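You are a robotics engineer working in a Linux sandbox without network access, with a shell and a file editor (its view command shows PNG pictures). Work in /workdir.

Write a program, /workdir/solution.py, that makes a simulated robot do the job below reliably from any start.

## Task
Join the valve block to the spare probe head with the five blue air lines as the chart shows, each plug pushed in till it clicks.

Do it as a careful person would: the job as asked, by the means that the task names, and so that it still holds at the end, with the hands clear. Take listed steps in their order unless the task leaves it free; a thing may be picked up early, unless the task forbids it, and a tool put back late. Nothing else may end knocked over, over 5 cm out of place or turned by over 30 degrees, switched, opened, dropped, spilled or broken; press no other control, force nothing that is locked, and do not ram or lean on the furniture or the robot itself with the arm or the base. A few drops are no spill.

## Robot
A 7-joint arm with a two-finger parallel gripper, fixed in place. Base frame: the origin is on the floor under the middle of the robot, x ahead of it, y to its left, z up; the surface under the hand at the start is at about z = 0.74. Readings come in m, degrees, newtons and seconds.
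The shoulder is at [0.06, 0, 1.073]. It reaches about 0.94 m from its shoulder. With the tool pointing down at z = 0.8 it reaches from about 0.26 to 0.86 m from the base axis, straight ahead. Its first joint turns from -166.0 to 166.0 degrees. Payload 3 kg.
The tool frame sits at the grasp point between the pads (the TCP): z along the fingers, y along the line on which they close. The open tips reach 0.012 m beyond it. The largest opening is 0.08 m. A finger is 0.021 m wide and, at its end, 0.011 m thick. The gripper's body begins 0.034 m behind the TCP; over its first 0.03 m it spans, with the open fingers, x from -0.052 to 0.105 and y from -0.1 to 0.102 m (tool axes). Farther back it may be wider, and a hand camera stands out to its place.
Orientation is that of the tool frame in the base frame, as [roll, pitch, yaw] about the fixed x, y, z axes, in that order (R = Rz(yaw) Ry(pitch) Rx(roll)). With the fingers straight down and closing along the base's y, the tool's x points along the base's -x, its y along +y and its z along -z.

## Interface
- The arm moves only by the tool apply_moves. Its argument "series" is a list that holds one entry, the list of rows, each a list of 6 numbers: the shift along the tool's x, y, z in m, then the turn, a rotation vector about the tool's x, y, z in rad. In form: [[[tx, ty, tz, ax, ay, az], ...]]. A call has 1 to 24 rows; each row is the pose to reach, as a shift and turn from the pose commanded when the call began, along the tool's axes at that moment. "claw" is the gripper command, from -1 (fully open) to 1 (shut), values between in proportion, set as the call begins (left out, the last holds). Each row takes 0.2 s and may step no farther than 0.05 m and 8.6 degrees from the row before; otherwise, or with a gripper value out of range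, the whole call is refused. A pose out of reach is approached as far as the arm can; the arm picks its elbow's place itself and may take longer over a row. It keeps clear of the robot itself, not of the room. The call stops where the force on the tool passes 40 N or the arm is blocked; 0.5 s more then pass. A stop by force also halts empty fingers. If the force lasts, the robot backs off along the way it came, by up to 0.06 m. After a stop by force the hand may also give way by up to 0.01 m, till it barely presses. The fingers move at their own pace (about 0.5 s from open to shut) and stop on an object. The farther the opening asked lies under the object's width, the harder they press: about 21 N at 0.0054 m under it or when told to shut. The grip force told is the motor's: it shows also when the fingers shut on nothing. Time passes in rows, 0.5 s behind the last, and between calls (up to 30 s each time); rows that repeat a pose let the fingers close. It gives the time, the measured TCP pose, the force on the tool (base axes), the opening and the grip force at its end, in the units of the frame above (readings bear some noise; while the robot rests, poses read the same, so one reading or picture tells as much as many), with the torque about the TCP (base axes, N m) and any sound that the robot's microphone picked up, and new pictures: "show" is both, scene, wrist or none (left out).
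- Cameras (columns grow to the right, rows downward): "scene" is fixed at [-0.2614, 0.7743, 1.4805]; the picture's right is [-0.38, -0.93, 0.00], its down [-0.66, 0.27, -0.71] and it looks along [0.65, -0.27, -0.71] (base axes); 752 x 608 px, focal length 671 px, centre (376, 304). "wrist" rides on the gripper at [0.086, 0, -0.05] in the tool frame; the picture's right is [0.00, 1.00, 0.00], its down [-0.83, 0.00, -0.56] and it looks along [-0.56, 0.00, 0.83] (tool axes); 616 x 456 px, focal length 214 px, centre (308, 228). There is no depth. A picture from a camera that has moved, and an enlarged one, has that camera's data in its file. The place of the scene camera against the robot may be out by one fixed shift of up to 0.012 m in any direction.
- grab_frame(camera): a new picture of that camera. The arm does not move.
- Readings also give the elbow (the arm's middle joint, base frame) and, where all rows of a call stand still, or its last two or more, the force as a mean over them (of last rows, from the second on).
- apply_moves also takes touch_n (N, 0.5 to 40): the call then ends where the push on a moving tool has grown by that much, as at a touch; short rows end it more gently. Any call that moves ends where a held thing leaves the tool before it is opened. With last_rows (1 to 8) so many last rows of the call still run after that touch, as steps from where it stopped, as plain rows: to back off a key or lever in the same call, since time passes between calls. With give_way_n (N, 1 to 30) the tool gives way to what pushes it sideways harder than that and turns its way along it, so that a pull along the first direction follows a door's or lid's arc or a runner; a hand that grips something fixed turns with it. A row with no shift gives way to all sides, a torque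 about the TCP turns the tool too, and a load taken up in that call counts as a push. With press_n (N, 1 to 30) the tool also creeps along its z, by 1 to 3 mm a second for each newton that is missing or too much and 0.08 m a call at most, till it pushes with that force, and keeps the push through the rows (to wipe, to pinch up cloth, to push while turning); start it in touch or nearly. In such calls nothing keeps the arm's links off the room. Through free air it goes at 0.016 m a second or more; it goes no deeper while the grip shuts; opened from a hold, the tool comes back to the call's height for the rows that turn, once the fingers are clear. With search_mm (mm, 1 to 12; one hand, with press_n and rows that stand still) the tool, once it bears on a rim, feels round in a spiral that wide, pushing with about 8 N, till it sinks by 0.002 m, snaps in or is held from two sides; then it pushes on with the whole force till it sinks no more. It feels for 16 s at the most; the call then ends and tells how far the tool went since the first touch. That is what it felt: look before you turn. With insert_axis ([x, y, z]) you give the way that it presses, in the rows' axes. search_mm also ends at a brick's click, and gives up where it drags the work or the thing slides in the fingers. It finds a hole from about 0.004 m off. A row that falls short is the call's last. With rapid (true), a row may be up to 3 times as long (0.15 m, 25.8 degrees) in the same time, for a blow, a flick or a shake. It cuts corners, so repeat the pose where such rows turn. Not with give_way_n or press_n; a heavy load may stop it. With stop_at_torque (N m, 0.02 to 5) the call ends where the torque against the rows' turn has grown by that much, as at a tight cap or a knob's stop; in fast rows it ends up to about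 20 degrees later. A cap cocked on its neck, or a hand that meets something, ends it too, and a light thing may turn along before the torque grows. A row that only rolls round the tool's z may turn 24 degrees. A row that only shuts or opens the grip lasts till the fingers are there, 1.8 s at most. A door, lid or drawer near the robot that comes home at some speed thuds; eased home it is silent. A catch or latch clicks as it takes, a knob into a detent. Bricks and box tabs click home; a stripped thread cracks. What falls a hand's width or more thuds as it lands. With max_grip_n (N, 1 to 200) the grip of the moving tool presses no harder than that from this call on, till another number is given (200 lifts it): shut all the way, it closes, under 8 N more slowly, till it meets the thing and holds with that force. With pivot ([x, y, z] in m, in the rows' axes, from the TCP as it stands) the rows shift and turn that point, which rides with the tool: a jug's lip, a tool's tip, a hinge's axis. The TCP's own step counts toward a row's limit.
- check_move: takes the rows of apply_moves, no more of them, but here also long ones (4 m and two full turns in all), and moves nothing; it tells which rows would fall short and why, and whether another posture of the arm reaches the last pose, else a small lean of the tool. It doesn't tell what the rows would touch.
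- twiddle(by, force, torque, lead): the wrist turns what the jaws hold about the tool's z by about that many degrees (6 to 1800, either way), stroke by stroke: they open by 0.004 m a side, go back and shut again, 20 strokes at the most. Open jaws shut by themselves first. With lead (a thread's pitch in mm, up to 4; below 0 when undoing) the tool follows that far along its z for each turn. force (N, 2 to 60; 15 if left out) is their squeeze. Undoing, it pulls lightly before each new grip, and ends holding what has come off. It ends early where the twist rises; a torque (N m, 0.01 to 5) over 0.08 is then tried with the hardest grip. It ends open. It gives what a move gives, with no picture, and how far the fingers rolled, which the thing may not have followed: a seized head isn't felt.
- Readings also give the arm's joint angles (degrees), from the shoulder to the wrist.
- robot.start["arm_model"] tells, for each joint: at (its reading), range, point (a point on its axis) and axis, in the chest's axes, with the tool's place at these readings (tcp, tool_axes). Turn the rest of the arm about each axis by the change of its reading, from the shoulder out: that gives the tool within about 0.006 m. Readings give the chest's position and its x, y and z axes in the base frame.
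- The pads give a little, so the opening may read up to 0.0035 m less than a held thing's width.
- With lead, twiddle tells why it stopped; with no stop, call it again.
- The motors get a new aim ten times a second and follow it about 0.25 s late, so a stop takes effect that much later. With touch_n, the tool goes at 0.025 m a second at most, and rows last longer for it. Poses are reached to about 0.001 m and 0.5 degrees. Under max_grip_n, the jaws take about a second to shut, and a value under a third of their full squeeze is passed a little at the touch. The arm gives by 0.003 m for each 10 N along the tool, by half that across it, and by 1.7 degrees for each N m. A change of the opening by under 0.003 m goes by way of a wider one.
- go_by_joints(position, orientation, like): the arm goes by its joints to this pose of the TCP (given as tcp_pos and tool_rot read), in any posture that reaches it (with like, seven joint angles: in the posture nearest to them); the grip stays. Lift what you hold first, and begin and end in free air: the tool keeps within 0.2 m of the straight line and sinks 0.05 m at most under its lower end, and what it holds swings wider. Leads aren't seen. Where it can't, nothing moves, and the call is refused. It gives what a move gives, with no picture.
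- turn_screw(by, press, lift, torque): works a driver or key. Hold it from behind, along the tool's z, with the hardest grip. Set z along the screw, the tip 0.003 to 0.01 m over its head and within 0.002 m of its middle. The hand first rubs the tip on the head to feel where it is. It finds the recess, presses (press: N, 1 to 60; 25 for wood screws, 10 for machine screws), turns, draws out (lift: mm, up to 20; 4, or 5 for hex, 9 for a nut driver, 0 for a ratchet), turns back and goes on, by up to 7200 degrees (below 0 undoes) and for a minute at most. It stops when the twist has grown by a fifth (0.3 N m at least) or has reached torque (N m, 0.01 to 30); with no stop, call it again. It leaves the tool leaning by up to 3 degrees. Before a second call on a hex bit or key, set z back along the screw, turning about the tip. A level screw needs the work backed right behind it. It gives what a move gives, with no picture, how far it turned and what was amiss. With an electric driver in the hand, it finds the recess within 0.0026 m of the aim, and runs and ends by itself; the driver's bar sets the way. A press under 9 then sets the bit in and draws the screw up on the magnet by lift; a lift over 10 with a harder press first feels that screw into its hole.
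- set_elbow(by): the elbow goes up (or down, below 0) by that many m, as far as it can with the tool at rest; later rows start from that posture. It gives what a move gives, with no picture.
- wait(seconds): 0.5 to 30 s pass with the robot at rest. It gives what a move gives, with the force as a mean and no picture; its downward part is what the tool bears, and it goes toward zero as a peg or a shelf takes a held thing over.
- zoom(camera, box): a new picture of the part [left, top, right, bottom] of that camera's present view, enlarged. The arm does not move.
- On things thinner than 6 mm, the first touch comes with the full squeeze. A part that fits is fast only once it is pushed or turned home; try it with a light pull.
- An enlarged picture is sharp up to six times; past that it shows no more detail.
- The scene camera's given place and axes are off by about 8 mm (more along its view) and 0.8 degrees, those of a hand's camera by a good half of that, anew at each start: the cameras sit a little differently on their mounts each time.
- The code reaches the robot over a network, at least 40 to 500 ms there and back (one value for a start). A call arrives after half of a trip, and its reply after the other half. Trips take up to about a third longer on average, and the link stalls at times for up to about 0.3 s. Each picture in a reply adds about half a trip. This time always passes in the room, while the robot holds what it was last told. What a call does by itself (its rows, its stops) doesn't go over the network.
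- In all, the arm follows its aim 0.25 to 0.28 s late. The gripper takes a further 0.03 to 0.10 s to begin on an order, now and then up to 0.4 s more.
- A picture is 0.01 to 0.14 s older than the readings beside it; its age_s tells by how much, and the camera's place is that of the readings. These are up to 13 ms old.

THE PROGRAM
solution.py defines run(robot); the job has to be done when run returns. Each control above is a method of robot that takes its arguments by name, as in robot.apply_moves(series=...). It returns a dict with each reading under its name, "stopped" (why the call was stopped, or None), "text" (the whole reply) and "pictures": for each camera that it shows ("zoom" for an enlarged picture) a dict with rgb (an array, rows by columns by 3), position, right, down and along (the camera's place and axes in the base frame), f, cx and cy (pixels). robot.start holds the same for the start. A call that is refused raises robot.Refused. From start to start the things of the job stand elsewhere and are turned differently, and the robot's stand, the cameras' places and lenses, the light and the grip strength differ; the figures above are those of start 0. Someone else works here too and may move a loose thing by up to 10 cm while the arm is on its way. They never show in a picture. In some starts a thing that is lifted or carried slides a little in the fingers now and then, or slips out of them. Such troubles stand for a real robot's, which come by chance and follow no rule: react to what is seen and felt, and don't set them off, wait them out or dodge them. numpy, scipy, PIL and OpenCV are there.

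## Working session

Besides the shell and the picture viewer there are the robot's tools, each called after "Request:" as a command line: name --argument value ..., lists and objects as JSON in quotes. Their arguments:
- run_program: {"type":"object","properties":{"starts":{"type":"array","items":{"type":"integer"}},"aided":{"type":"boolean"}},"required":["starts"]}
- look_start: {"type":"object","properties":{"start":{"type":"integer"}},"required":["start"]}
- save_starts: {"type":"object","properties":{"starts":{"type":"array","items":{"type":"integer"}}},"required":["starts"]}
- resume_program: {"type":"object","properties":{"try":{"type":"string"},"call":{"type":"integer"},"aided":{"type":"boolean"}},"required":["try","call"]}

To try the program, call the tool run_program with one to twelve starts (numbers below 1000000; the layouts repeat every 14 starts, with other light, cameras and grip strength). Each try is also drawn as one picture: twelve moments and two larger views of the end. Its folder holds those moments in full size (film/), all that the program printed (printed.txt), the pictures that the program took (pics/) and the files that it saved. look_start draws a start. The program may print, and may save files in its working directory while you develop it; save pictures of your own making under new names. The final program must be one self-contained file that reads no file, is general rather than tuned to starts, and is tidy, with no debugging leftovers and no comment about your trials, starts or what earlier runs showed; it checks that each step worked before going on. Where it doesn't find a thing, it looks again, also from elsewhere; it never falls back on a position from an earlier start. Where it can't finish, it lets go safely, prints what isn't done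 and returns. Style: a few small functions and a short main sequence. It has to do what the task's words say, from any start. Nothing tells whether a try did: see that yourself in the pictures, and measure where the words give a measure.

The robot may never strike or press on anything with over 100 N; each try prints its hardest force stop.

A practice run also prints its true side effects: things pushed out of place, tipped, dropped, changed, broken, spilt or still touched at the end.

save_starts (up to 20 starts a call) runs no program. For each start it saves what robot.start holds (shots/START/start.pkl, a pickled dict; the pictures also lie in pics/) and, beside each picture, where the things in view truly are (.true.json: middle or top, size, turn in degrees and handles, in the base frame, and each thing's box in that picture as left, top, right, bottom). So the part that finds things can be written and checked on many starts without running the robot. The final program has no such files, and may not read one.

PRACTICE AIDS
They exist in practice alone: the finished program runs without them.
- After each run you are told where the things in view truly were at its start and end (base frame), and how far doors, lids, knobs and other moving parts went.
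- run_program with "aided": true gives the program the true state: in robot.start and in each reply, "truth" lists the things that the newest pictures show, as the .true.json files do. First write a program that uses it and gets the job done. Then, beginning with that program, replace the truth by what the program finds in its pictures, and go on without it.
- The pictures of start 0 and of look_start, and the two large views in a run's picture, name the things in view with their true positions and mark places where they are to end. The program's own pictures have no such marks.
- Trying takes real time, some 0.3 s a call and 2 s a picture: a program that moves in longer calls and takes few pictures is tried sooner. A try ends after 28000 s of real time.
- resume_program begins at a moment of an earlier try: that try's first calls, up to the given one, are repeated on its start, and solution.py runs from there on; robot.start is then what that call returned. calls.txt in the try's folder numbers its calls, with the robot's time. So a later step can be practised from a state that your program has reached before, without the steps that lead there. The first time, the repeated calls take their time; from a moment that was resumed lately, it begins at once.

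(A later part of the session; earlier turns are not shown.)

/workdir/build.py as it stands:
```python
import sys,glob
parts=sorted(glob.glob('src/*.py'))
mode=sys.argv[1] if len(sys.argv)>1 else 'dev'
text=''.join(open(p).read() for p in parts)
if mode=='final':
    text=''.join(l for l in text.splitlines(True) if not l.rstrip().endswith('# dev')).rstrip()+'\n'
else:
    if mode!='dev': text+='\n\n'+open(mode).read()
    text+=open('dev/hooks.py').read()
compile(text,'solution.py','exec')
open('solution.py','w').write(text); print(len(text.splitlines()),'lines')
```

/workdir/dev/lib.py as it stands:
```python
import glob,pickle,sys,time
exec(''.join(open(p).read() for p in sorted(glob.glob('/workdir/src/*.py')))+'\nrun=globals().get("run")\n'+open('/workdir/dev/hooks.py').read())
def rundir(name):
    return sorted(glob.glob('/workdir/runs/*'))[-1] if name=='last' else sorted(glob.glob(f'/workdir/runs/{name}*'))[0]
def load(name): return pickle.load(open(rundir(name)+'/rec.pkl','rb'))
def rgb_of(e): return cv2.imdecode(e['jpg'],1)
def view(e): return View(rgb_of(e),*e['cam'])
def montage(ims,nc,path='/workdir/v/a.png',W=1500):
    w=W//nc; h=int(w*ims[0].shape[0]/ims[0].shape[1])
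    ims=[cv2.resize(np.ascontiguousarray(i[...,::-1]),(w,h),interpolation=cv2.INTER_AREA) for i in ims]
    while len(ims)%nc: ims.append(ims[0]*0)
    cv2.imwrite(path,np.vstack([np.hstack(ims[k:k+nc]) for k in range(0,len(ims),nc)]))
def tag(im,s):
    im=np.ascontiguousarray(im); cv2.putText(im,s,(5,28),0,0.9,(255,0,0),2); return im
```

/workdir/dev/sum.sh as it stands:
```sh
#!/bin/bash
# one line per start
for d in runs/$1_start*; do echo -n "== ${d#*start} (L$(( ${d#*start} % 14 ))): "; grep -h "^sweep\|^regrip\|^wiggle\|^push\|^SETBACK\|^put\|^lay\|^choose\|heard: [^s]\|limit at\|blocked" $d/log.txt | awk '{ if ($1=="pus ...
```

```bash
cd /workdir && cat src/b_view.py src/d_plugs.py
```

```text
# ---------------------------------------------------------------- pictures

class View:
    """A picture and its camera; axes holds the rows right, down and along."""

    def __init__(self, rgb, place, axes, focal, centre):
        self.rgb, self.place, self.axes, self.focal, self.centre = rgb, place, axes, focal, centre
        colour = rgb.astype(np.float32)
        tint = (colour[..., 2] - colour[..., 0]) / (colour[..., 2] + colour[..., 0] + 20)
        self.tint = tint - np.float32(np.median(np.append(tint[np.abs(tint) < 0.22], 0)))
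        self.light = np.percentile(colour.max(2), 60)
        blue = np.clip((self.tint - 0.12) / 0.24, 0, 1)
        dark = np.clip((0.62 - colour.max(2) / self.light) / 0.2, 0, 1) * (1 - blue)
        self.blue, self.dark = (cv2.GaussianBlur(image.astype(np.float32), (0, 0), 0.6) for image in (blue, dark))

    def project(self, points):
        local = (points - self.place) @ self.axes.T
        return self.centre + self.focal * local[..., :2] / np.maximum(local[..., 2:], 1e-3)

    def on_level(self, pixels, height):
        rays = (pixels - self.centre) / self.focal @ self.axes[:2] + self.axes[2]
        return self.place + rays * (height - self.place[2]) / np.minimum(rays[..., 2:], -1e-3)

    def sample(self, image, points):
        """The image's values at a two-dimensional array of points; 0 outside the picture."""
        pixels = (self.project(points) - 0.5).astype(np.float32)
        return cv2.remap(image, pixels[..., 0], pixels[..., 1], cv2.INTER_LINEAR)


def patch(centre, across, up, half_width, half_height, step):
    """A grid of points in a plane, as rows from the top."""
    a = np.arange(-round(half_width / step), round(half_width / step) + 1) * step
    b = np.arange(round(half_height / step), -round(half_height / step) - 1, -1) * step
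    return centre + a[None, :, None] * across + b[:, None, None] * up


def remounted(place, axes, mount):
    """A camera's place and axes after a shift and turn along its own axes."""
    return place + mount[:3] @ axes, Rotation.from_rotvec(mount[3:]).as_matrix() @ axes


# ---------------------------------------------------------------- the fixture

def ring_response(tint, step):
    """High where a level picture shows a blue ring with no blue in or around it."""
    def around(radius):
        shifts = level(np.arange(0.0, 360, 30))[:, :2] * radius / step
        return np.stack([cv2.warpAffine(tint, np.c_[np.eye(2), s], tint.shape[::-1]) for s in shifts])
    on = around(RING_RADIUS)
    return np.minimum(np.sort(on - around(0.013), 0)[2:8].mean(0), np.sort(on, 0)[3] - cv2.blur(tint, (3, 3)))


def port_row_guesses(peaks, ports):
    """Origins and x axes under which two of the peaks are ports of this row."""
    pitch = ports[1, 0] - ports[0, 0]
    for a in peaks:
        for b in peaks:
            n = round(np.linalg.norm(b - a) / pitch)
            if 2 <= n <= 4 and abs(np.linalg.norm(b - a) - n * pitch) < 0.006:
                axes = turn(Z, azimuth_of(b - a))
                for first in range(5 - n):
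                    yield ((a + b) / 2 - axes @ (ports[first] + ports[first + n]) / 2), axes


def find_fixture(view, height, step=0.0015, reach=0.6):
    """Origin and axes of the bench frame in the view's frame."""
    middle = view.on_level(view.centre, height)
    responses, guesses = [], []
    for ports in (PORTS[:5], PORTS[5:]):
        grid = patch(middle + ports[0, 2] * Z, X, Y, reach, reach, step)
        response = ring_response(view.sample(view.tint, grid), step)
        responses.append(ndimage.maximum_filter(response, 7))
        tops = (response == responses[-1]) & (response > 0.02)
        guesses += port_row_guesses(grid[tops][np.argsort(-response[tops])[:12]], ports)

    def support(guess):
        cells = ((guess[0] + PORTS @ guess[1].T - middle)[:, :2] * [1, -1] + reach) / step
        cells = np.clip(np.round(cells).astype(int), 0, len(responses[0]) - 1)
        found = np.array([responses[k // 5][row, col] for k, (col, row) in enumerate(cells)])
        return np.clip(found / 0.06, 0, 1).sum() + 0.1 * found.sum()

    best = max(guesses, key=support, default=None)
    if best is None or support(best) < 5.5:
        raise Setback("the valve block and the probe head are not in view")
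    return best


def ring_pixel(view, port, step=0.00025):
    """Where the picture shows the middle of the ring expected near port, or None."""
    grid = patch(port, X, Y, 0.023, 0.023, step)
    radius = np.linalg.norm(patch(np.zeros(3), X, Y, 0.012, 0.012, step), axis=2)
    model = np.exp(-((radius - RING_RADIUS) / 0.0012) ** 2).astype(np.float32)
    match = cv2.matchTemplate(view.sample(view.tint, grid), model, cv2.TM_CCOEFF_NORMED)
    if match.max() < 0.72:
        return None
    row, col = ndimage.center_of_mass(np.maximum(match - 0.85 * match.max(), 0))
    return view.project(port + step * ((col - len(match) // 2) * X - (row - len(match) // 2) * Y))


def is_open(view, port):
    """Whether the port shows its dark bore."""
    middles = patch(port, X, Y, 0.002, 0.002, 0.0005).reshape(-1, 1, 3)
    red = view.rgb[..., 0].astype(np.float32)
    bore, rim = (view.sample(red, middles + radius * level(np.arange(0.0, 360, 30))) + 5 for radius in (0.001, 0.005))
    return np.max(np.sort(rim, 1)[:, 2] / bore.max(1)) > 1.7


def calibrate(views):
    """The hand camera's mount error and the true ports, from rings seen in several poses."""
    seen = [(view, k, ring_pixel(view, port)) for view in views for k, port in enumerate(PORTS)]
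    seen = [s for s in seen if s[2] is not None]
    if len(seen) < 5 * len(views):
        raise Setback("too few ports are in view")

    def ports_of(q):
        return np.vstack([PORTS[:5] @ turn(Z, q[9]).T + q[6:9], PORTS[5:] @ turn(Z, q[13]).T + q[10:13]])

    def misfit(q):
        ports, errors = ports_of(q), []
        for view, k, pixel in seen:
            place, axes = remounted(view.place, view.axes, q[:6])
            local = axes @ (ports[k] - place)
            errors += list((view.centre + view.focal * local[:2] / local[2] - pixel) / 0.3)
        return np.r_[errors, q[:3] / 0.004, q[3:6] / 0.008, (q[8] - q[12]) / 0.001]

    fit = least_squares(misfit, np.zeros(14), loss="soft_l1", x_scale=[1e-3] * 9 + [0.1] + [1e-3] * 3 + [0.1])
    log("calibrate", len(seen), np.round(np.std(fit.fun), 2), np.round(fit.x * 1000, 1))  # dev
    if np.median(np.abs(fit.fun)) > 2:
        raise Setback("the views of the ports disagree")
    return fit.x[:6], ports_of(fit.x)


# ---------------------------------------------------------------- the chart

def digits(view, plane):
    """The digits on the five yellow tiles in this plane, from the left, each as a small picture."""
    colour = view.sample(view.rgb, plane).astype(np.float32)
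    yellow = view.sample(view.tint, plane) < -0.28
    tiles, count = ndimage.label(ndimage.binary_fill_holes(ndimage.binary_closing(yellow, np.ones((3, 13)))))
    sizes = np.bincount(tiles.ravel(), minlength=6)[1:]
    largest = np.argsort(-sizes)[:5]
    if count < 5 or sizes[largest[-1]] < 0.4 * sizes[largest[0]]:
        raise Setback("five yellow tiles are not in view")
    pictures = []
    for k in sorted(largest + 1, key=lambda k: np.nonzero(tiles == k)[1].mean()):
        inside = ndimage.binary_erosion(tiles == k, iterations=2)
        ink = inside & (colour.max(2) < 0.62 * np.percentile(colour[inside, 0], 80))
        rows, cols = np.nonzero(ink)
        scale = 8 / max(rows.std(), 1)
        warp = np.array([[scale, 0, 20 - scale * cols.mean()], [0, scale, 20 - scale * rows.mean()]])
        pictures.append(cv2.GaussianBlur(cv2.warpAffine(ink.astype(np.float32), warp, (40, 40)), (0, 0), 1).ravel())
    return np.array(pictures)


def match_digits(chart, labels):
    """For each of the chart's digits, which of the labels it is."""
    likeness = np.nan_to_num(np.corrcoef(chart, labels)[:5, 5:])
    order = linear_sum_assignment(-likeness)[1]
    log("digits", order + 1, np.round(likeness[range(5), order], 2), np.round(np.sort(likeness, 1)[:, -2], 2))  # dev
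    if np.sum(likeness.argmax(1) == order) < 4 or np.median(likeness[range(5), order]) < 0.8:
        raise Setback("the chart's digits are unclear")
    return order


# ---------------------------------------------------------------- plugs

def plug_likeness(view, points, axes):
    """For each of the points and each of the axes, how well a plug there explains the picture."""
    blue, dark = view.blue, view.dark
    points, axes = points[:, None], axes[None]
    side = unit(np.cross(axes, view.place - points))
    top = np.cross(side, axes)

    def mean(image, along, radius, *angles):
        spots = [points + s * axes + radius * (np.cos(a) * top + np.sin(a) * side)
                 for s in along for a in np.radians(angles)]
        return np.mean([view.sample(image, spot) for spot in spots], 0)

    collet = np.minimum(mean(blue, [-0.007], 0.0055, -45, -25), mean(blue, [-0.007], 0.0055, 25, 45))
    sleeve = np.prod([np.max([mean(dark, [-0.003, 0.0, 0.003], 0.006, way * angle) for angle in (15, 35, 55)], 0)
                      for way in (-1, 1)], 0)
    nut = 1 - mean(np.maximum(blue, dark), [0.011, 0.015], 0.007, -25, 0, 25)
    hose = mean(blue, [-0.016, -0.020], 0.001, -90, 90)
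    beside = 1 - mean(dark, [-0.007, 0.001], 0.0105, -90, 90)
    return collet * sleeve * (0.3 + 0.7 * nut) * (0.5 + 0.5 * hose) * (0.5 + 0.5 * beside)


def spot_plugs(view, centre, half_width, half_depth):
    """The plugs that lie about level in this area, likeliest first."""
    grid = patch(centre, X, Y, half_width, half_depth, 0.001)
    near = ndimage.maximum_filter(cv2.blur(view.sample(view.blue, grid), (3, 3)), 21) > 0.5
    points = grid[near & (cv2.blur(view.sample(view.dark, grid), (5, 5)) > 0.5)][:30000]
    if len(points) == 0:
        return []
    axes = level(np.arange(0.0, 360, 10))
    likeness = np.vstack([plug_likeness(view, part, axes) for part in np.array_split(points, 1 + len(points) // 3000)])
    plugs = []
    for k in np.argsort(-likeness.max(1)):
        if likeness[k].max() < 0.15:
            break
        if all(np.linalg.norm(points[k] - plug.point) > 0.010 for plug in plugs):
            plugs.append(Plug(points[k], axes[likeness[k].argmax()], likeness[k].max()))
    return plugs


def outline(plug, view):
    """For each piece of the plug's outline, a few points on it and its outward direction."""
    _, along, radius, angles, way = (np.array(column) for column in zip(*OUTLINE))
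    along, angles = np.linspace(*along.T, 7).T, np.radians(np.linspace(*angles.T, 7).T)
    eye = view.place - plug.point
    side = unit(np.cross(plug.axis, eye))
    facing = np.where((way < 0) & (eye @ plug.axis < along[:, 0]), -radius, radius)
    local = np.dstack([along, radius[:, None] * np.sin(angles), facing[:, None] * np.cos(angles)])
    outward = np.where(way[:, None], way[:, None] * plug.axis, np.sign(angles[:, :1]) * side)
    return plug.point + local @ [plug.axis, side, np.cross(side, plug.axis)], outward


def nearest_edges(view, plug, reach):
    """For each piece of the outline, the pixel of the edge found within reach, its normal and its strength."""
    pieces, outward = outline(plug, view)
    offsets = np.arange(-reach - 0.0008, reach + 0.0008, 0.00004)
    found = []
    for (kind, *_), points, way in zip(OUTLINE, pieces, outward):
        colour = view.sample(view.rgb, points[:, None] + offsets[:, None] * way).mean(0) / view.light
        slope = ndimage.gaussian_filter1d(colour, 4, axis=0, order=1, mode="nearest") * 10
        edge = {"blue": slope[:, 0] - slope[:, 2], "dark": 1.5 * slope[:, 0], "metal": np.abs(slope[:, 0])}[kind]
        peaks = np.where(edge == ndimage.maximum_filter1d(edge, 5), edge, 0)
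        k = np.argmax(np.sqrt(np.maximum(peaks, 0)) * np.exp(-(offsets / reach) ** 2 / 2))
        here, beside = (view.project(points + (offsets[k] + more) * way).mean(0) for more in (0, 0.001))
        found.append([*here, *(beside - here) / np.sum((beside - here) ** 2), np.clip(peaks[k] / 0.12, 0, 1)])
    return np.array(found)


def fit_plug(views, start, trust):
    """The plug's pose by its edges in the views; trust is how far its x, y, z, heading and pitch may be off."""
    side = unit(np.cross(start.axis, Z))
    tilts = np.array([side, np.cross(side, start.axis)])

    def posed(q):
        return Plug(start.point + q[:3], unit(start.axis + q[3:] @ tilts))

    def gaps(q):
        middles = np.vstack([view.project(outline(posed(q), view)[0]).mean(1) for view in views])
        return np.sum((middles - edges[:, :2]) * edges[:, 2:4], 1)

    q = np.zeros(5)
    for reach in (0.003, 0.0015, 0.0008, 0.0004):
        edges = np.vstack([nearest_edges(view, posed(q), reach) for view in views])
        q = least_squares(lambda q: np.r_[edges[:, 4] * gaps(q) / (200 * reach), q / trust * 0.0004 / reach],
                          q, loss="cauchy", x_scale=[1e-3] * 3 + [0.05] * 2, max_nfev=12).x
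    plug = posed(q)
    plug.score = np.mean(edges[:, 4] * (np.abs(gaps(q)) < 0.3))
    plug.gaps = gaps(q), edges[:, 4]  # dev
    return plug


def slide_of(view, plug):
    """How much farther along its axis the held plug is than thought; 0 if a hose hides it."""
    slides = np.arange(-0.009, 0.013, 0.00025)
    points = plug.point + slides[:, None] * plug.axis
    likeness = plug_likeness(view, points, plug.axis[None])[:, 0]
    side = unit(np.cross(plug.axis, view.place - plug.point))
    pads = points[:, None] - 0.007 * plug.axis + [[-0.009], [0.009]] * side
    if likeness.max() < 0.03 or view.sample(view.blue, pads).max(0).min() > 0.5:
        return 0
    return np.average(slides, weights=np.maximum(likeness - 0.5 * likeness.max(), 0))


def tilt_of(view, plug):
    """How many degrees more the plug points toward the camera than thought, by how its sleeve's rim curves."""
    side = unit(np.cross(plug.axis, view.place - plug.point))
    rim, along = 0.0059 * level(np.linspace(-55, 55, 45))[:, :2], np.arange(-0.0075, -0.0025, 0.00003)
    points = plug.point + (rim @ [np.cross(side, plug.axis), side])[:, None] + along[:, None] * plug.axis
    colour = view.sample(view.rgb.astype(np.float32), points)
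    edge = along[ndimage.gaussian_filter1d(colour[..., 0] - colour[..., 2], 5, axis=1, order=1).argmax(1)]
    fit = least_squares(lambda q: (q[0] + rim @ q[1:] - edge) / 0.00006, [np.median(edge), 0, 0],
                        loss="cauchy", x_scale=[0.001, 0.1, 0.1])
    log("tilt", round(-np.degrees(fit.x[1]), 1), round(np.mean(np.abs(fit.fun) < 1.5), 2))  # dev
    return -np.degrees(fit.x[1]) - RIM_BIAS if np.mean(np.abs(fit.fun) < 1.5) > 0.65 else 0
```

```bash
cd /workdir && echo 'SWEEPS = (0.014, -0.014, 0.014)' > dev/e15.py && python build.py dev/e15.py && cat src/e_room.py src/f_setup.py
```

```text
1269 lines
# ---------------------------------------------------------------- room for the hand

def hand_spheres(step=0.015):
    """Centres and radii of spheres that fill the hand."""
    spheres = np.unique([(*point, radius) for (low, high), radius in zip(HAND, PADDING) for point in product(
        *(np.linspace(a, b, 2 + int((b - a) / step)) for a, b in zip(low, high)))], axis=0)
    return spheres[:, :3], spheres[:, 3]


HAND_POINTS, HAND_RADII = hand_spheres()


def distances(boxes, points):
    """For each of the points, how far it is from each of the boxes."""
    low, high = np.array(boxes).transpose(1, 0, 2)
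    return np.linalg.norm(np.maximum(np.maximum(low - points[:, None], points[:, None] - high), 0), axis=2)


def hand_room(pose, boxes):
    """How far the hand keeps from the boxes."""
    return np.min(distances(boxes, pose[:3] + HAND_POINTS @ axes_of(pose).T).T - HAND_RADII)


def room_among(clutter, pose):
    """How far the hand keeps from the clutter's points."""
    return np.min(distances(HAND, (clutter - pose[:3]) @ axes_of(pose)) - PADDING)


def above_bench(pose, margin=0.0009):
    """The pose, raised if need be so that the hand keeps off the bench."""
    lowest = pose[2] + np.min(HAND_POINTS @ axes_of(pose)[2] - HAND_RADII)
    return shifted(pose, max(margin - lowest, 0) * Z)


def grasp_of(plug):
    """The leaning grasp from which a quarter turn of the hand stands the plug on its tip."""
    pitch = np.degrees(np.arcsin(plug.axis[2]))
    up = np.cross(plug.axis, unit(np.cross(Z, plug.axis)))
    point = plug.point + 0.009 * up - 0.0022 * plug.axis
    return above_bench(pose_at(point, azimuth_of(plug.axis), 45 + np.clip(pitch, -15, 6)))


def other_grasps(plug, course):
    """Grasps of the plug or its hose that serve only to move it, each with how awkward it is."""
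    spots = [(plug.point + along * plug.axis, plug.axis, 0) for along in (0.002, 0.012)]
    spots += [(course[k], course[k - 1] - course[k + 1], k / 10) for k in (4, 7, 10) if k + 1 < len(course)]
    turns = product((0, 180), (0, -20, 20), (0, -20, 15, 30), (0, -12, 12))
    for (point, axis, cost), (flip, yaw, lean, roll) in product(spots, turns):
        pose = pose_at(point, azimuth_of(axis) + flip + yaw, lean, roll)
        awkwardness = cost + abs(yaw) / 40 + abs(roll) / 6 + abs(lean) / 200
        yield above_bench(shifted(pose, -0.005 * axes_of(pose)[:, 2])), awkwardness


def slant_of(held):
    """The angle between the fingers and the plug that they hold."""
    return np.degrees(np.arctan2(held.axis[0], held.axis[2]))


def upright(held, tip, azimuth):
    """The pose that holds the plug tip down at this point, the hand toward azimuth and its camera off the bench."""
    pose = pose_at(tip, azimuth, -min(slant_of(held), 49))
    return shifted(pose, -axes_of(pose) @ (held.point + TIP * held.axis))


def lying(held, place):
    """The pose that lays the held plug down like place."""
    way = np.sign(held.axis[0])
    lean = np.clip(np.degrees(np.arctan2(way * held.axis[2], way * held.axis[0])), -20, 45)
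    pose = pose_at(place.point, azimuth_of(way * place.axis), lean)
    return above_bench(shifted(pose, 0.002 * Z - axes_of(pose) @ held.point), 0.002)


def places_around(anchor, bearings, skew, boxes):
    """Places on the mat where a plug can be taken well, with its hose running toward the anchor."""
    places = [Plug(anchor * [1, 1, 0] + radius * level(bearing) + LYING_HEIGHT * Z, level(bearing + skew))
              for bearing, radius in product(np.arange(*bearings, 4.0), np.arange(0.15, 0.2, 0.006))]
    return [place for place in places if place.point[1] > -0.205 and abs(place.point[0]) < 0.19
            and hand_room(grasp_of(place), boxes + SURROUNDINGS) > 0.015]


def leeway(place, boxes):
    """The hand's room for taking a plug at this place, should the plug swing aside."""
    swung = (Plug(place.point, turn(Z, angle) @ place.axis) for angle in (-25, 25))
    return min(hand_room(grasp_of(plug), boxes + SURROUNDINGS) for plug in swung)


def clearness(place, clutter, wish):
    """High for a place that leaves the fingers room and lies near the point wished for."""
    return min(room_among(clutter, grasp_of(place)), 0.018) - 0.05 * np.linalg.norm(place.point - wish)


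# ---------------------------------------------------------------- what lies on the mat

class Survey:
    """The loose plugs and the hoses that some views of the mat show."""
    MIDDLE, REACH = np.array([0.0, -0.10, 0.0]), (0.31, 0.20)

    def __init__(self, views, boxes):
        self.views, self.plugs = views, []
        found = [plug for view in views for plug in spot_plugs(view, self.MIDDLE + LYING_HEIGHT * Z, *self.REACH)
                 if distances(boxes, np.linspace(plug.point, view.place, 120)).min() > 0.003]
        for plug in sorted(found, key=lambda plug: -plug.score):
            if plug.score > 0.3 and all(np.linalg.norm(plug.point - other.point) > 0.011 for other in self.plugs):
                self.plugs.append(plug)
        grid = patch(self.MIDDLE + 0.003 * Z, X, Y, *self.REACH, 0.0015)
        self.hoses = grid[self.blue_at(grid) > 0.6]
        self.courses = {id(plug): self.traced(plug) for plug in self.plugs}
        log("survey", *self.plugs)  # dev

    def blue_at(self, points):
        return np.max([view.sample(view.blue, points) for view in self.views], 0)

    def course(self, plug):
        return self.courses[id(plug)]

    def traced(self, plug, step=0.004):
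        """The way that the plug's hose takes, as it appears on the level of the mat."""
        start = (plug.point - 0.012 * plug.axis) * [1, 1, 0] + 0.003 * Z
        paths, headings, gains = start[None, None], np.array([azimuth_of(-plug.axis)]), np.zeros(1)
        bends = np.array([-18, -10, -4, 0, 4, 10, 18])
        for k in range(round((HOSE - 0.02) / step)):
            turned = headings[:, None] + bends
            ends = paths[:, -1:] + step * level(turned)
            gained = (gains[:, None] + 0.97 ** k * (self.blue_at(ends) - (bends / 20) ** 2)).ravel()
            order = np.argsort(-gained)
            cells = np.round(np.c_[ends.reshape(-1, 3) / 0.001, turned.ravel() / 5])[order]
            kept = order[np.sort(np.unique(cells, axis=0, return_index=True)[1])[:120]]
            paths = np.concatenate([paths[kept // len(bends)], ends.reshape(-1, 1, 3)[kept]], 1)
            headings, gains = turned.ravel()[kept], gained[kept]
        lost = np.convolve(self.blue_at(paths[:1])[0] < 0.3, np.ones(4), "valid") == 4
        return paths[0, :max(np.argmax(np.append(lost, True)), 1)]

    def leads_to(self, plug, port):
        """Whether the plug's hose rises over the valve block near this port."""
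        top = self.views[0].on_level(self.views[0].project(port + 0.04 * Z), 0.003)
        return any(point[1] > 0.02 and np.linalg.norm(point - top) < 0.095 for point in self.course(plug))

    def clutter(self, plug, lifted):
        """Points on all that lies here, but for this plug's end of its line or, if it is lifted, the whole line."""
        course = self.course(plug)
        collar = patch(plug.point - 0.006 * plug.axis, plug.axis, np.cross(Z, plug.axis), 0.006, 0.003, 0.003)
        gone = np.vstack([*collar, course if lifted else course[:18]])
        points = [self.hoses[cKDTree(gone[:, :2]).query(self.hoses[:, :2])[0] > 0.006][::2], [[0, 1, 0]]]
        for other in self.plugs:
            if other is not plug and not (lifted and np.linalg.norm(other.point - gone[-1]) < 0.045):
                middle = other.point + 0.008 * other.axis + 0.005 * Z
                points.append(patch(middle, other.axis, np.cross(Z, other.axis), 0.018, 0.006, 0.003).reshape(-1, 3))
        return np.vstack(points)


# ---------------------------------------------------------------- getting ready

def first_that_works(step, variants):
    """The step's result with the first of the variants under which it meets no setback."""
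    for variant in variants[:-1]:
        try:
            return step(*variant)
        except Setback as why:
            print(f"Looking again: {why}.")
    return step(*variants[-1])


def find_bench(arm):
    """Sets the arm's frame on the fixture, calibrates the hand's camera there and returns the ports."""
    def enter(pose):
        if not arm.swing_to(pose):
            arm.come_round(pose)
            arm.swing_to(pose)

    def from_afar(bearing):
        if bearing is None:
            return find_fixture(arm.view_of(arm.robot.start["pictures"]["scene"], np.zeros(6)), BENCH_HEIGHT)
        target = 0.6 * level(bearing) + BENCH_HEIGHT * Z
        enter(viewpoint(target, 0.42, bearing + 180, 25))
        return find_fixture(arm.look(target, 0.25), BENCH_HEIGHT)

    def from_near(swing, further):
        enter(REST)
        arm.move(viewpoint(middle, 0.26 + further, FRONT + swing, 30))
        arm.shift_frame(*find_fixture(arm.look(PORTS, 0.06 + further), 0.0, reach=0.3))
        views = []
        for azimuth, tilt, distance in ((-45, 25, 0.22), (0, 48, 0.24), (45, 25, 0.22), (0, 20, 0.22)):
            arm.go(viewpoint(middle, distance + further, FRONT + swing + azimuth, tilt), slack=0.04)
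            views.append(arm.look(PORTS, 0.02))
        return calibrate(views)

    middle = PORTS.mean(0)
    arm.rise(BENCH_HEIGHT + 0.25)
    arm.shift_frame(*first_that_works(from_afar, [(None,), (50,), (15,), (85,), (-20,), (-55,)]))
    arm.mount, ports = first_that_works(from_near, [(0, 0), (15, 0.03), (-15, 0.06)])
    origin, axes = ports[:5].mean(0) - PORTS[2], turn(Z, azimuth_of(ports[4] - ports[0]))
    arm.shift_frame(origin, axes)
    return (ports - origin) @ axes


def read_chart(arm):
    """For each valve from the left, the index of the port that the chart gives it."""
    def from_there(swing, tilt, distance):
        arm.move(viewpoint(np.array([0.02, 0.15, 0.14]), distance, FRONT + swing, tilt))
        views = [arm.look(plane[::10, ::10].reshape(-1, 3), 0.01) for plane in planes]
        return 5 + match_digits(*map(digits, views, planes))

    planes = (patch(np.array([0.03, 0.23, 0.197]), X, unit([0, 0.63, 1]), 0.22, 0.06, 0.001),
              patch(np.array([0.0, 0.08, 0.098]), X, Z, 0.16, 0.018, 0.0005))
    return first_that_works(from_there, [(0, 58, 0.32), (-20, 64, 0.30), (20, 52, 0.30), (0, 68, 0.38)])
```

Request:
run_program --starts '[98]'

```text
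start 98: the program ran to its end; ended at 1010 s after 541 calls; force stops 0; side effects: none; picture: runs/044_start98/film.png
truly, at the start (base frame, m): blue air line middle [0.216, 0.482, 0.743]; air line plug middle [0.096, 0.601, 0.746], turned 132.0 degrees; air line plug middle [0.33, 0.358, 0.746], turned 126.0 degrees; blue air line middle [0.285, 0.466, 0.743]; air line plug middle [0.179, 0.598, 0.746], turned 126.0 degrees; air line plug middle [0.385, 0.331, 0.746], turned 120.0 degrees; blue air line middle [0.234, 0.566, 0.743]; air line plug middle [0.12, 0.69, 0.746], turned 130.0 degrees; air line plug middle [0.345, 0.438, 0.746], turned 124.0 degrees; blue air line middle [0.275, 0.612, 0.743]; air line plug middle [0.152, 0.728, 0.746], turned 134.0 degrees; air line plug middle [0.393, 0.492, 0.746], turned 128.0 degrees; blue air line middle [0.295, 0.654, 0.743]; air line plug middle [0.168, 0.765, 0.746], turned 136.0 degrees; air line plug middle [0.418, 0.539, 0.746], turned 130.0 degrees; rod cap middle [0.482, 0.331, 0.754], turned -45.0 degrees
truly, at the end (base frame, m): blue air line middle [0.371, 0.71, 0.852]; air line plug middle [0.347, 0.806, 0.861], turned 90.0 degrees; air line plug middle [0.37, 0.648, 0.785], turned -168.0 degrees; blue air line middle [0.478, 0.647, 0.855]; air line plug middle [0.437, 0.715, 0.861], turned 84.0 degrees; air line plug middle [0.438, 0.58, 0.785], turned -165.0 degrees; blue air line middle [0.496, 0.647, 0.869]; air line plug middle [0.528, 0.625, 0.862], turned 91.0 degrees; air line plug middle [0.404, 0.614, 0.785], turned -166.0 degrees; blue air line middle [0.423, 0.663, 0.85]; air line plug middle [0.482, 0.67, 0.861], turned 91.0 degrees; air line plug middle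 [0.336, 0.682, 0.785], turned -167.0 degrees; blue air line middle [0.373, 0.723, 0.861]; air line plug middle [0.302, 0.716, 0.785], turned 15.0 degrees; air line plug middle [0.392, 0.761, 0.861], turned -78.0 degrees; spring retainer middle [0.033, 0.689, 0.757], turned -45.0 degrees
All five lines are joined.
real time 1080
```

```bash
cd /workdir && sh dev/sum.sh 044; grep "^push\|^sweep\|^trial\|^wiggle" runs/044_start98/log.txt; grep -n "come_down\|push_home" runs/044_start98/log.txt | sed -n 1,40p | cut -c1-140
```

```text
== 98 (L0): DlS+ DS+ DlS+ DS+ DlS+ DS+ oput DlS+ DS+ oput DlS+ DSwwvS+ ports ABCDE12345
sweep 0.0 0.0 0.014
push -0.2 -0.6 -10.4 14.6 True
sweep 0.0 0.0 0.014
push -0.0 -0.4 -11.0 17.3 True
sweep 0.0 0.0 0.014
push -0.4 -0.7 -10.4 16.8 True
sweep 0.0 0.0 0.014
push -1.2 -0.8 -10.1 13.7 True
sweep 0.0 0.0 0.014
push 0.7 -0.6 -10.3 16.4 True
sweep 0.0 0.0 0.014
push -0.1 -0.8 -10.4 15.4 True
sweep 0.0 0.0 0.014
push 0.1 -0.6 -10.3 18.6 True
sweep 0.0 0.0 0.014
push -0.1 -0.3 -10.5 16.3 True
sweep 0.0 0.0 0.014
push 0.1 -1.1 -10.4 15.2 True
sweep 0.0 0.0 0.014
wiggle
wiggle
push 0.3 -1.1 -11.4 15.8 False
sweep 0.0 0.0 -0.014
push 0.7 -0.6 -10.2 13.7 True
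48:  [92 come_down] [ 84.1 -22.4 123.1] [-118  -45    0] miss 1.5 0.3 F [-0.2 -0.1  0.6] gap 10.6 q [116, 55, -54, 118, 21, 2, 48] el 1.21
49:  [94 come_down] [ 84.3 -23.   75.7] [-118  -45    0] miss 0.7 0.3 F [ 0.3 -0.7  0.6] gap 10.6 q [112, 60, -50, 116, 22, -1, 50] el 1.18
57:  [106 push_home] [90.6 -9.1 64.1] [-118  -45    0] miss 0.6 0.1 F [-0.3 -1.3  2. ] gap 10.2 q [109, 62, -48, 112, 22, -2, 50] el 1.17
58:  [108 push_home] [90.2 -9.3 62.9] [-118  -45    0] miss 2.1 0.3 F [-1.7 -2.   4.6] gap 10.3 q [109, 62, -48, 112, 22, -2, 50] el 1.17
59:  [110 push_home] [90.2 -9.1 61. ] [-118  -45    0] miss 3.1 0.3 F [-0.5 -2.7  8. ] gap 10.3 q [109, 63, -48, 112, 22, -2, 50] el 1.17
60:  [111 push_home] [90.3 -9.1 60. ] [-119  -45   -1] miss 5.0 0.4 F [-0.5 -3.1 11.8] gap 10.3 q [109, 63, -48, 112, 22, -2, 50] el 1.17
61:  [113 push_home] [90.1 -9.3 56.4] [-119  -45   -1] miss 4.5 0.4 F [-0.6 -2.8  9.6] gap 10.3 q [109, 63, -48, 112, 22, -2, 50] el 1.17 he
62:  [114 push_home] [90.3 -9.4 56.2] [-119  -45   -1] miss 7.2 0.7 F [-1.9 -1.9 14.6] gap 10.3 q [109, 63, -48, 112, 22, -3, 50] el 1.17
100:  [161 come_down] [ -6.3  72.3 202.7] [-105  -49    0] miss 1.2 0.2 F [-0.2 -0.5 -0.5] gap 10.7 q [102, 51, -47, 96, -6, 8, 57] el 1.22
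101:  [163 come_down] [ -5.8  72.4 155.4] [-105  -49    0] miss 0.3 0.2 F [-0.1  0.3  0.2] gap 10.7 q [102, 57, -46, 95, -5, 5, 59] el 1.19
109:  [176 push_home] [ -2.1  86.5 144.5] [-105  -49    0] miss 0.9 0.5 F [-0.6  0.5  1.3] gap 10.7 q [99, 60, -45, 91, -5, 5, 59] el 1.19
110:  [178 push_home] [ -2.4  86.  143.3] [-105  -49    0] miss 2.4 0.4 F [-1.   2.4  3.4] gap 10.7 q [99, 60, -45, 91, -5, 4, 59] el 1.18
111:  [179 push_home] [ -2.1  85.8 141.9] [-105  -49    0] miss 3.9 0.5 F [-0.1  1.8  6.2] gap 10.7 q [99, 60, -45, 91, -5, 4, 59] el 1.18
112:  [181 push_home] [ -2.2  86.2 140.9] [-105  -49    0] miss 5.9 0.5 F [-0.4 -1.8  9.6] gap 10.7 q [99, 60, -45, 91, -5, 4, 59] el 1.18
113:  [182 push_home] [ -2.3  85.8 136.3] [-105  -50    0] miss 4.3 0.6 F [-1.1  1.3  8.8] gap 10.7 q [99, 61, -45, 91, -4, 4, 60] el 1.18 h
114:  [184 push_home] [ -2.3  85.9 136.2] [-105  -50    0] miss 7.2 0.6 F [-1.4 -2.3 11.9] gap 10.7 q [99, 61, -45, 91, -4, 4, 60] el 1.18
115:  [186 push_home] [ -2.8  86.  135.6] [-105  -50    0] miss 9.6 0.9 F [-1.2 -0.8 17.3] gap 10.6 q [99, 61, -45, 91, -4, 3, 60] el 1.17
154:  [265 come_down] [ 33.6 -22.9 121.3] [-122  -45    0] miss 0.8 0.3 F [0.8 0.6 0.7] gap 10.8 q [121, 60, -57, 113, 18, 11, 59] el 1.19
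155:  [267 come_down] [ 34.8 -22.9  75.6] [-122  -45    0] miss 0.9 0.3 F [ 0.1 -0.2 -1. ] gap 10.8 q [119, 65, -54, 110, 19, 8, 61] el 1.16
163:  [280 push_home] [ 41.3 -10.2  65.5] [-122  -45    0] miss 0.6 0.1 F [-0.7  0.3  0.9] gap 10.8 q [116, 66, -53, 108, 19, 8, 61] el 1.15
164:  [281 push_home] [ 41.5 -10.2  63.9] [-122  -45    0] miss 1.6 0.1 F [-1.2 -0.2  2.8] gap 10.8 q [116, 66, -52, 108, 19, 8, 61] el 1.15
165:  [283 push_home] [ 41.5 -10.5  62.8] [-122  -45    0] miss 3.5 0.2 F [-1.  -0.9  5.1] gap 10.8 q [116, 67, -52, 108, 19, 8, 61] el 1.15
166:  [284 push_home] [ 41.4 -10.   61. ] [-122  -45    0] miss 4.7 0.3 F [ 0.6 -1.5  8.6] gap 10.8 q [116, 67, -53, 108, 19, 8, 62] el 1.15
167:  [286 push_home] [41.2 -9.8 60.2] [-122  -45    0] miss 6.9 0.4 F [ 0.9 -1.5 11.8] gap 10.8 q [116, 67, -52, 107, 19, 8, 62] el 1.15
168:  [288 push_home] [41.1 -9.8 56.3] [-122  -45    0] miss 6.0 0.3 F [ 0.  -2.5 10.4] gap 10.8 q [116, 68, -52, 107, 19, 7, 62] el 1.15 he
169:  [289 push_home] [41.1 -9.8 56.2] [-122  -46   -1] miss 8.9 0.6 F [ 1.8 -0.3 16.8] gap 10.8 q [116, 68, -52, 107, 19, 7, 62] el 1.14
209:  [335 come_down] [121.5  71.7 199.7] [-105  -45    0] miss 1.3 0.1 F [ 1.3 -0.1 -0.1] gap 10.3 q [89, 43, -39, 105, -4, 0, 41] el 1.26
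210:  [337 come_down] [122.7  70.8 153.4] [-105  -45    0] miss 1.3 0.1 F [-0.1 -0.3 -0.4] gap 10.3 q [88, 48, -38, 104, -2, -4, 42] el 1.23
218:  [350 push_home] [125.   85.6 142.1] [-105  -45    0] miss 1.1 0.1 F [-0.8 -0.9  1.3] gap 10.3 q [85, 51, -36, 100, -2, -3, 42] el 1.22
219:  [352 push_home] [125.1  85.8 140.4] [-105  -45    0] miss 2.0 0.2 F [-1.4 -1.4  4.6] gap 10.3 q [85, 51, -36, 100, -2, -3, 42] el 1.22
220:  [353 push_home] [125.2  85.7 139.1] [-105  -45    0] miss 3.5 0.2 F [-1.9 -2.   5.8] gap 10.3 q [85, 52, -36, 100, -2, -4, 42] el 1.22
221:  [355 push_home] [125.   86.  137.9] [-105  -46    0] miss 5.4 0.3 F [ 0.4 -3.2  9.5] gap 10.3 q [85, 52, -36, 100, -2, -4, 42] el 1.21
222:  [356 push_home] [125.1  85.9 134.6] [-105  -46    0] miss 5.1 0.4 F [ 1.1 -1.9  9.3] gap 10.3 q [85, 52, -36, 100, -2, -4, 43] el 1.21
223:  [358 push_home] [124.7  85.7 133.7] [-105  -46    0] miss 7.1 0.6 F [ 1.6 -3.2 13.7] gap 10.3 q [85, 53, -36, 100, -2, -4, 43] el 1.21
262:  [438 come_down] [-13.  -19.9 120.8] [-122  -49    0] miss 1.2 0.2 F [-0.5  0.2 -0.4] gap 10.6 q [123, 63, -58, 108, 5, 14, 74] el 1.18
263:  [440 come_down] [-11.3 -20.4  75.2] [-122  -49    0] miss 1.8 0.2 F [ 0.6 -1.1 -0.3] gap 10.6 q [121, 68, -56, 106, 6, 12, 77] el 1.15
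271:  [452 push_home] [-5.1 -9.4 64.6] [-122  -49    0] miss 0.7 0.3 F [-0.5  0.1  2.8] gap 10.6 q [119, 69, -55, 104, 6, 11, 77] el 1.14
272:  [454 push_home] [-6.4 -9.3 63. ] [-122  -49    0] miss 1.9 0.1 F [ 0.4 -3.6  5.7] gap 10.6 q [119, 69, -55, 103, 6, 12, 77] el 1.14
273:  [455 push_home] [-6.4 -9.4 61.1] [-122  -49    0] miss 2.9 0.1 F [ 0.4 -4.7  8.4] gap 10.6 q [119, 70, -55, 103, 7, 12, 77] el 1.14
274:  [457 push_home] [-6.4 -9.5 58.5] [-122  -49    0] miss 3.3 0.2 F [-1.  -4.6  9.4] gap 10.6 q [119, 70, -54, 103, 7, 11, 77] el 1.14
```

```bash
cd /workdir && grep -n "pic.*push_home" runs/044_start98/log.txt; tail -75 runs/044_start98/log.txt | cut -c1-150 | sed 's/ q \[[^]]*\] el [0-9.]*//' | head -62; cat dev/m.py
```

```text
583:  <pic 103 push_home>
587:  <pic 104 push_home>
signs Plug([-108.  -197.     6.3],az-130,ax[-0.64 -0.77  0.  ],s0.93) True True True 70
signs Plug([-108.  -197.     6.3],az-130,ax[-0.64 -0.77  0.  ],s0.93) True True True 70
choose Plug([-108.  -197.     6.3],az-130,ax[-0.64 -0.77  0.  ],s0.93) direct 8.5
  [907 close_look] [ -55.6 -237.6  124.8] [-130   30    0] miss 2.3 0.3 F [ 0.1 -0.1  0.2] gap 22.1
  <pic 99 close_look>
  [909 close_look] [-105.4 -195.6   64.6] [-130   45    0] miss 2.5 0.3 F [-0.2  0.6 -0.5] gap 22.1
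  <pic 100 close_look>
close Plug([-107.  -195.     6.3],az-130,ax[-0.64 -0.77  0.  ],s1.00) Plug([-107.  -195.     6.3],az-130,ax[-0.64 -0.77  0.  ],s1.00) Plug([-107.  -19
  [912 pick_up] [-104.9 -194.5   37.6] [-127   48    0] miss 1.0 0.3 F [-0.6 -0.3 -0.1] gap 22.1
  [914 creep] [-106.1 -193.4   33.4] [-127   48    0] miss 0.5 0.2 F [ 0.1 -0.2 -0.5] gap 22.1
  [917 pick_up] [-105.6 -194.1   18. ] [-127   48    0] miss 1.1 0.1 F [-0.2 -0.2  0. ] gap 22.1
  [919 pick_up] [-105.5 -194.    18.4] [-127   48    0] miss 1.4 0.1 F [0.1 0.4 0.8] gap 10.5
  [921 draw] [-104.2 -193.9   45.4] [-127   48    0] miss 2.5 0.1 F [-0.4  0.1 -0.4] gap 10.5
  [926 plug_probe] [-80.8  34.8 205.9] [-105  -45    0] miss 2.9 0.4 F [-0.9  0.4  0.1] gap 10.5
  [928 insert] [-67.7  81.5 157.5] [-105  -45    0] miss 3.0 0.4 F [ 0.1 -0.6 -0.5] gap 10.5
  <pic 101 in_hand>
held (along 2.1 up -12.4 y 0.0 pitch 0.0 s 1.00) slide 0.0937 0
  <pic 102 in_hand>
tilt 3.4 0.91
sweep 0.0 0.0 0.014
  [932 come_down] [-71.9  69.9 197.8] [-105  -45    0] miss 1.2 0.4 F [ 0.6  0.5 -0.7] gap 10.5
  [934 come_down] [-73.3  71.5 153.2] [-105  -45    0] miss 3.4 0.4 F [ 0.2 -0.1  0.3] gap 10.5
  [936 creep] [-69.8  69.  150. ] [-105  -45    0] miss 2.5 0.3 F [-0.2 -0.2  0.3] gap 10.5
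  [937 creep] [-68.6  69.3 145.9] [-105  -45    0] miss 1.5 0.3 F [-0.1 -0.2  0.1] gap 10.5
  [939 creep] [-71.8  68.4 142.9] [-105  -45    0] miss 0.7 0.3 F [-0.3  0.3  0.1] gap 10.5
  [940 creep] [-69.9  76.4 144.5] [-105  -45    0] miss 1.1 0.2 F [-0.1 -0.3  0.4] gap 10.5
  [942 creep] [-67.6  80.4 145. ] [-105  -45    0] miss 1.4 0.2 F [-0.2 -0.3  0.1] gap 10.5
  [944 creep] [-67.5  84.5 144.8] [-105  -45    0] miss 1.7 0.1 F [ 0.  -0.4 -0.4] gap 10.5
  [945 creep] [-67.2  82.5 143.2] [-105  -45    0] miss 1.0 0.1 F [-0.  -0.2  0.5] gap 10.5
  [947 push_home] [-66.3  82.6 140.9] [-105  -45    0] miss 0.9 0.3 F [-1.8  1.6  1.6] gap 10.6
  [948 push_home] [-66.8  82.6 139.4] [-105  -45    0] miss 2.3 0.2 F [-0.3  0.1  5.3] gap 10.5
  [950 push_home] [-67.   82.8 138.4] [-105  -45    0] miss 4.3 0.2 F [ 0.1 -0.7  6.6] gap 10.5
  [952 push_home] [-66.9  83.2 136.9] [-105  -45    0] miss 5.8 0.3 F [-0.3 -1.1 10.1] gap 10.5
  [953 push_home] [-67.   82.8 134.7] [-105  -46    0] miss 6.6 0.5 F [-0.8  0.5 12.6] gap 10.5
  [955 push_home] [-67.9  81.9 132.7] [-105  -46    0] miss 7.8 0.6 F [-0.2 -2.9 13.7] gap 10.6
wiggle
  <pic 103 push_home>
  [959 push_home] [-68.   82.6 132.2] [-105  -46    0] miss 7.3 0.5 F [-1.3 -3.  12.4] gap 10.9
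  [961 push_home] [-67.9  82.5 132.2] [-105  -46    0] miss 10.2 0.7 F [-0.5 -4.1 17.7] gap 10.9
wiggle
  <pic 104 push_home>
  [965 push_home] [-68.3  83.1 131.8] [-105  -46    0] miss 9.9 0.6 F [ 0.5 -4.  15.8] gap 11.0
push 0.3 -1.1 -11.4 15.8 False
  [968 click_in] [-66.3  82.8 153.6] [-105  -45    0] miss 0.5 0.3 F [-0.3 -0.8 -1.2] gap 10.8
  <pic 105 in_hand>
held (along 2.2 up -12.4 y 0.0 pitch 0.0 s 1.00) slide -2.6966 0
  <pic 106 in_hand>
tilt 3.1 0.91
sweep 0.0 0.0 -0.014
  [972 come_down] [-63.8  96.  195.7] [-105  -45    0] miss 0.7 0.1 F [ 0.4 -0.6  0.9] gap 10.8
  [974 come_down] [-64.1  97.1 149.9] [-105  -45    0] miss 0.9 0.2 F [-0.5 -0.1 -0.5] gap 10.8
  [975 creep] [-62.2  96.5 146.1] [-105  -45    0] miss 0.8 0.1 F [ 0.  -0.3  0.3] gap 10.8
  [977 creep] [-64.6  96.7 144. ] [-105  -45    0] miss 0.5 0.1 F [ 0.1  0.2 -0.1] gap 10.8
  [978 creep] [-62.9  96.6 141.5] [-105  -45    0] miss 0.5 0.1 F [-0.1 -0.1  0.2] gap 10.8
  [980 creep] [-65.5  90.2 142.2] [-105  -45    0] miss 1.0 0.1 F [ 0.3 -0.5 -0.2] gap 10.8
  [982 creep] [-67.3  84.4 140.9] [-105  -45    0] miss 0.6 0.1 F [ 0.1  0.3 -0.3] gap 10.8
  [983 creep] [-67.1  83.6 141.9] [-105  -45    0] miss 0.8 0.1 F [ 0.2 -0.1  0.1] gap 10.8
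  [985 creep] [-67.1  83.6 141.9] [-105  -45    0] miss 1.2 0.1 F [-0.1  0.2  0. ] gap 10.8
  [986 push_home] [-67.4  83.6 138.9] [-105  -45    0] miss 1.2 0.1 F [-0.1 -0.1  0.8] gap 10.8
  [988 push_home] [-67.5  83.3 138.4] [-105  -45    0] miss 3.3 0.2 F [ 0.2 -1.1  4.6] gap 10.8
  [990 push_home] [-67.7  82.8 137.5] [-105  -46    0] miss 5.4 0.4 F [ 0.5 -2.7 10.2] gap 10.8
  [991 push_home] [-68.   82.7 134.9] [-105  -45    0] miss 5.9 0.4 F [ 0.3 -2.5 10.2] gap 10.8
"""m.py RUN NCOLS [labels or indices or a-b]"""
exec(open('/workdir/dev/lib.py').read())
R=load(sys.argv[1]); sel=sys.argv[3].split(',') if len(sys.argv)>3 else None
def want(i,e):
    if sel is None: return True
    for s in sel:
        if s==str(i) or s==e['label']: return True
        if '-' in s and int(s.split('-')[0])<=i<=int(s.split('-')[1]): return True
ims=[tag(rgb_of(e),f"{i} {e['label']}") for i,e in enumerate(R) if want(i,e)]
montage(ims,int(sys.argv[2])); print(len(R),len(ims))
```

```bash
cd /workdir && python dev/m.py 044_start98 3 101,103,104,105,107,108
```

```text
109 6
```

View /workdir/v/a.png

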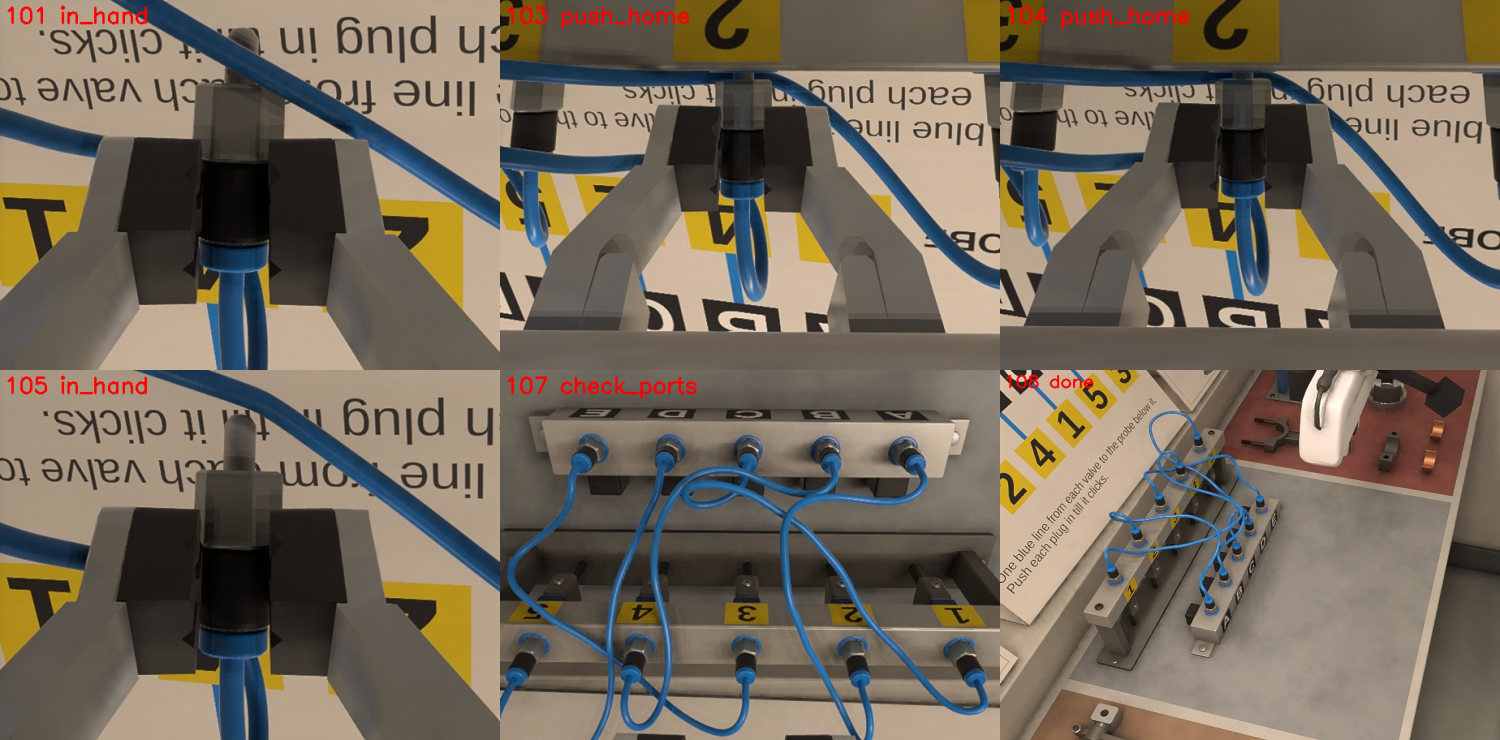

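```bash
cd /workdir && cp -r src old/src_ctx8a && python build.py
```

```text
1266 lines
```

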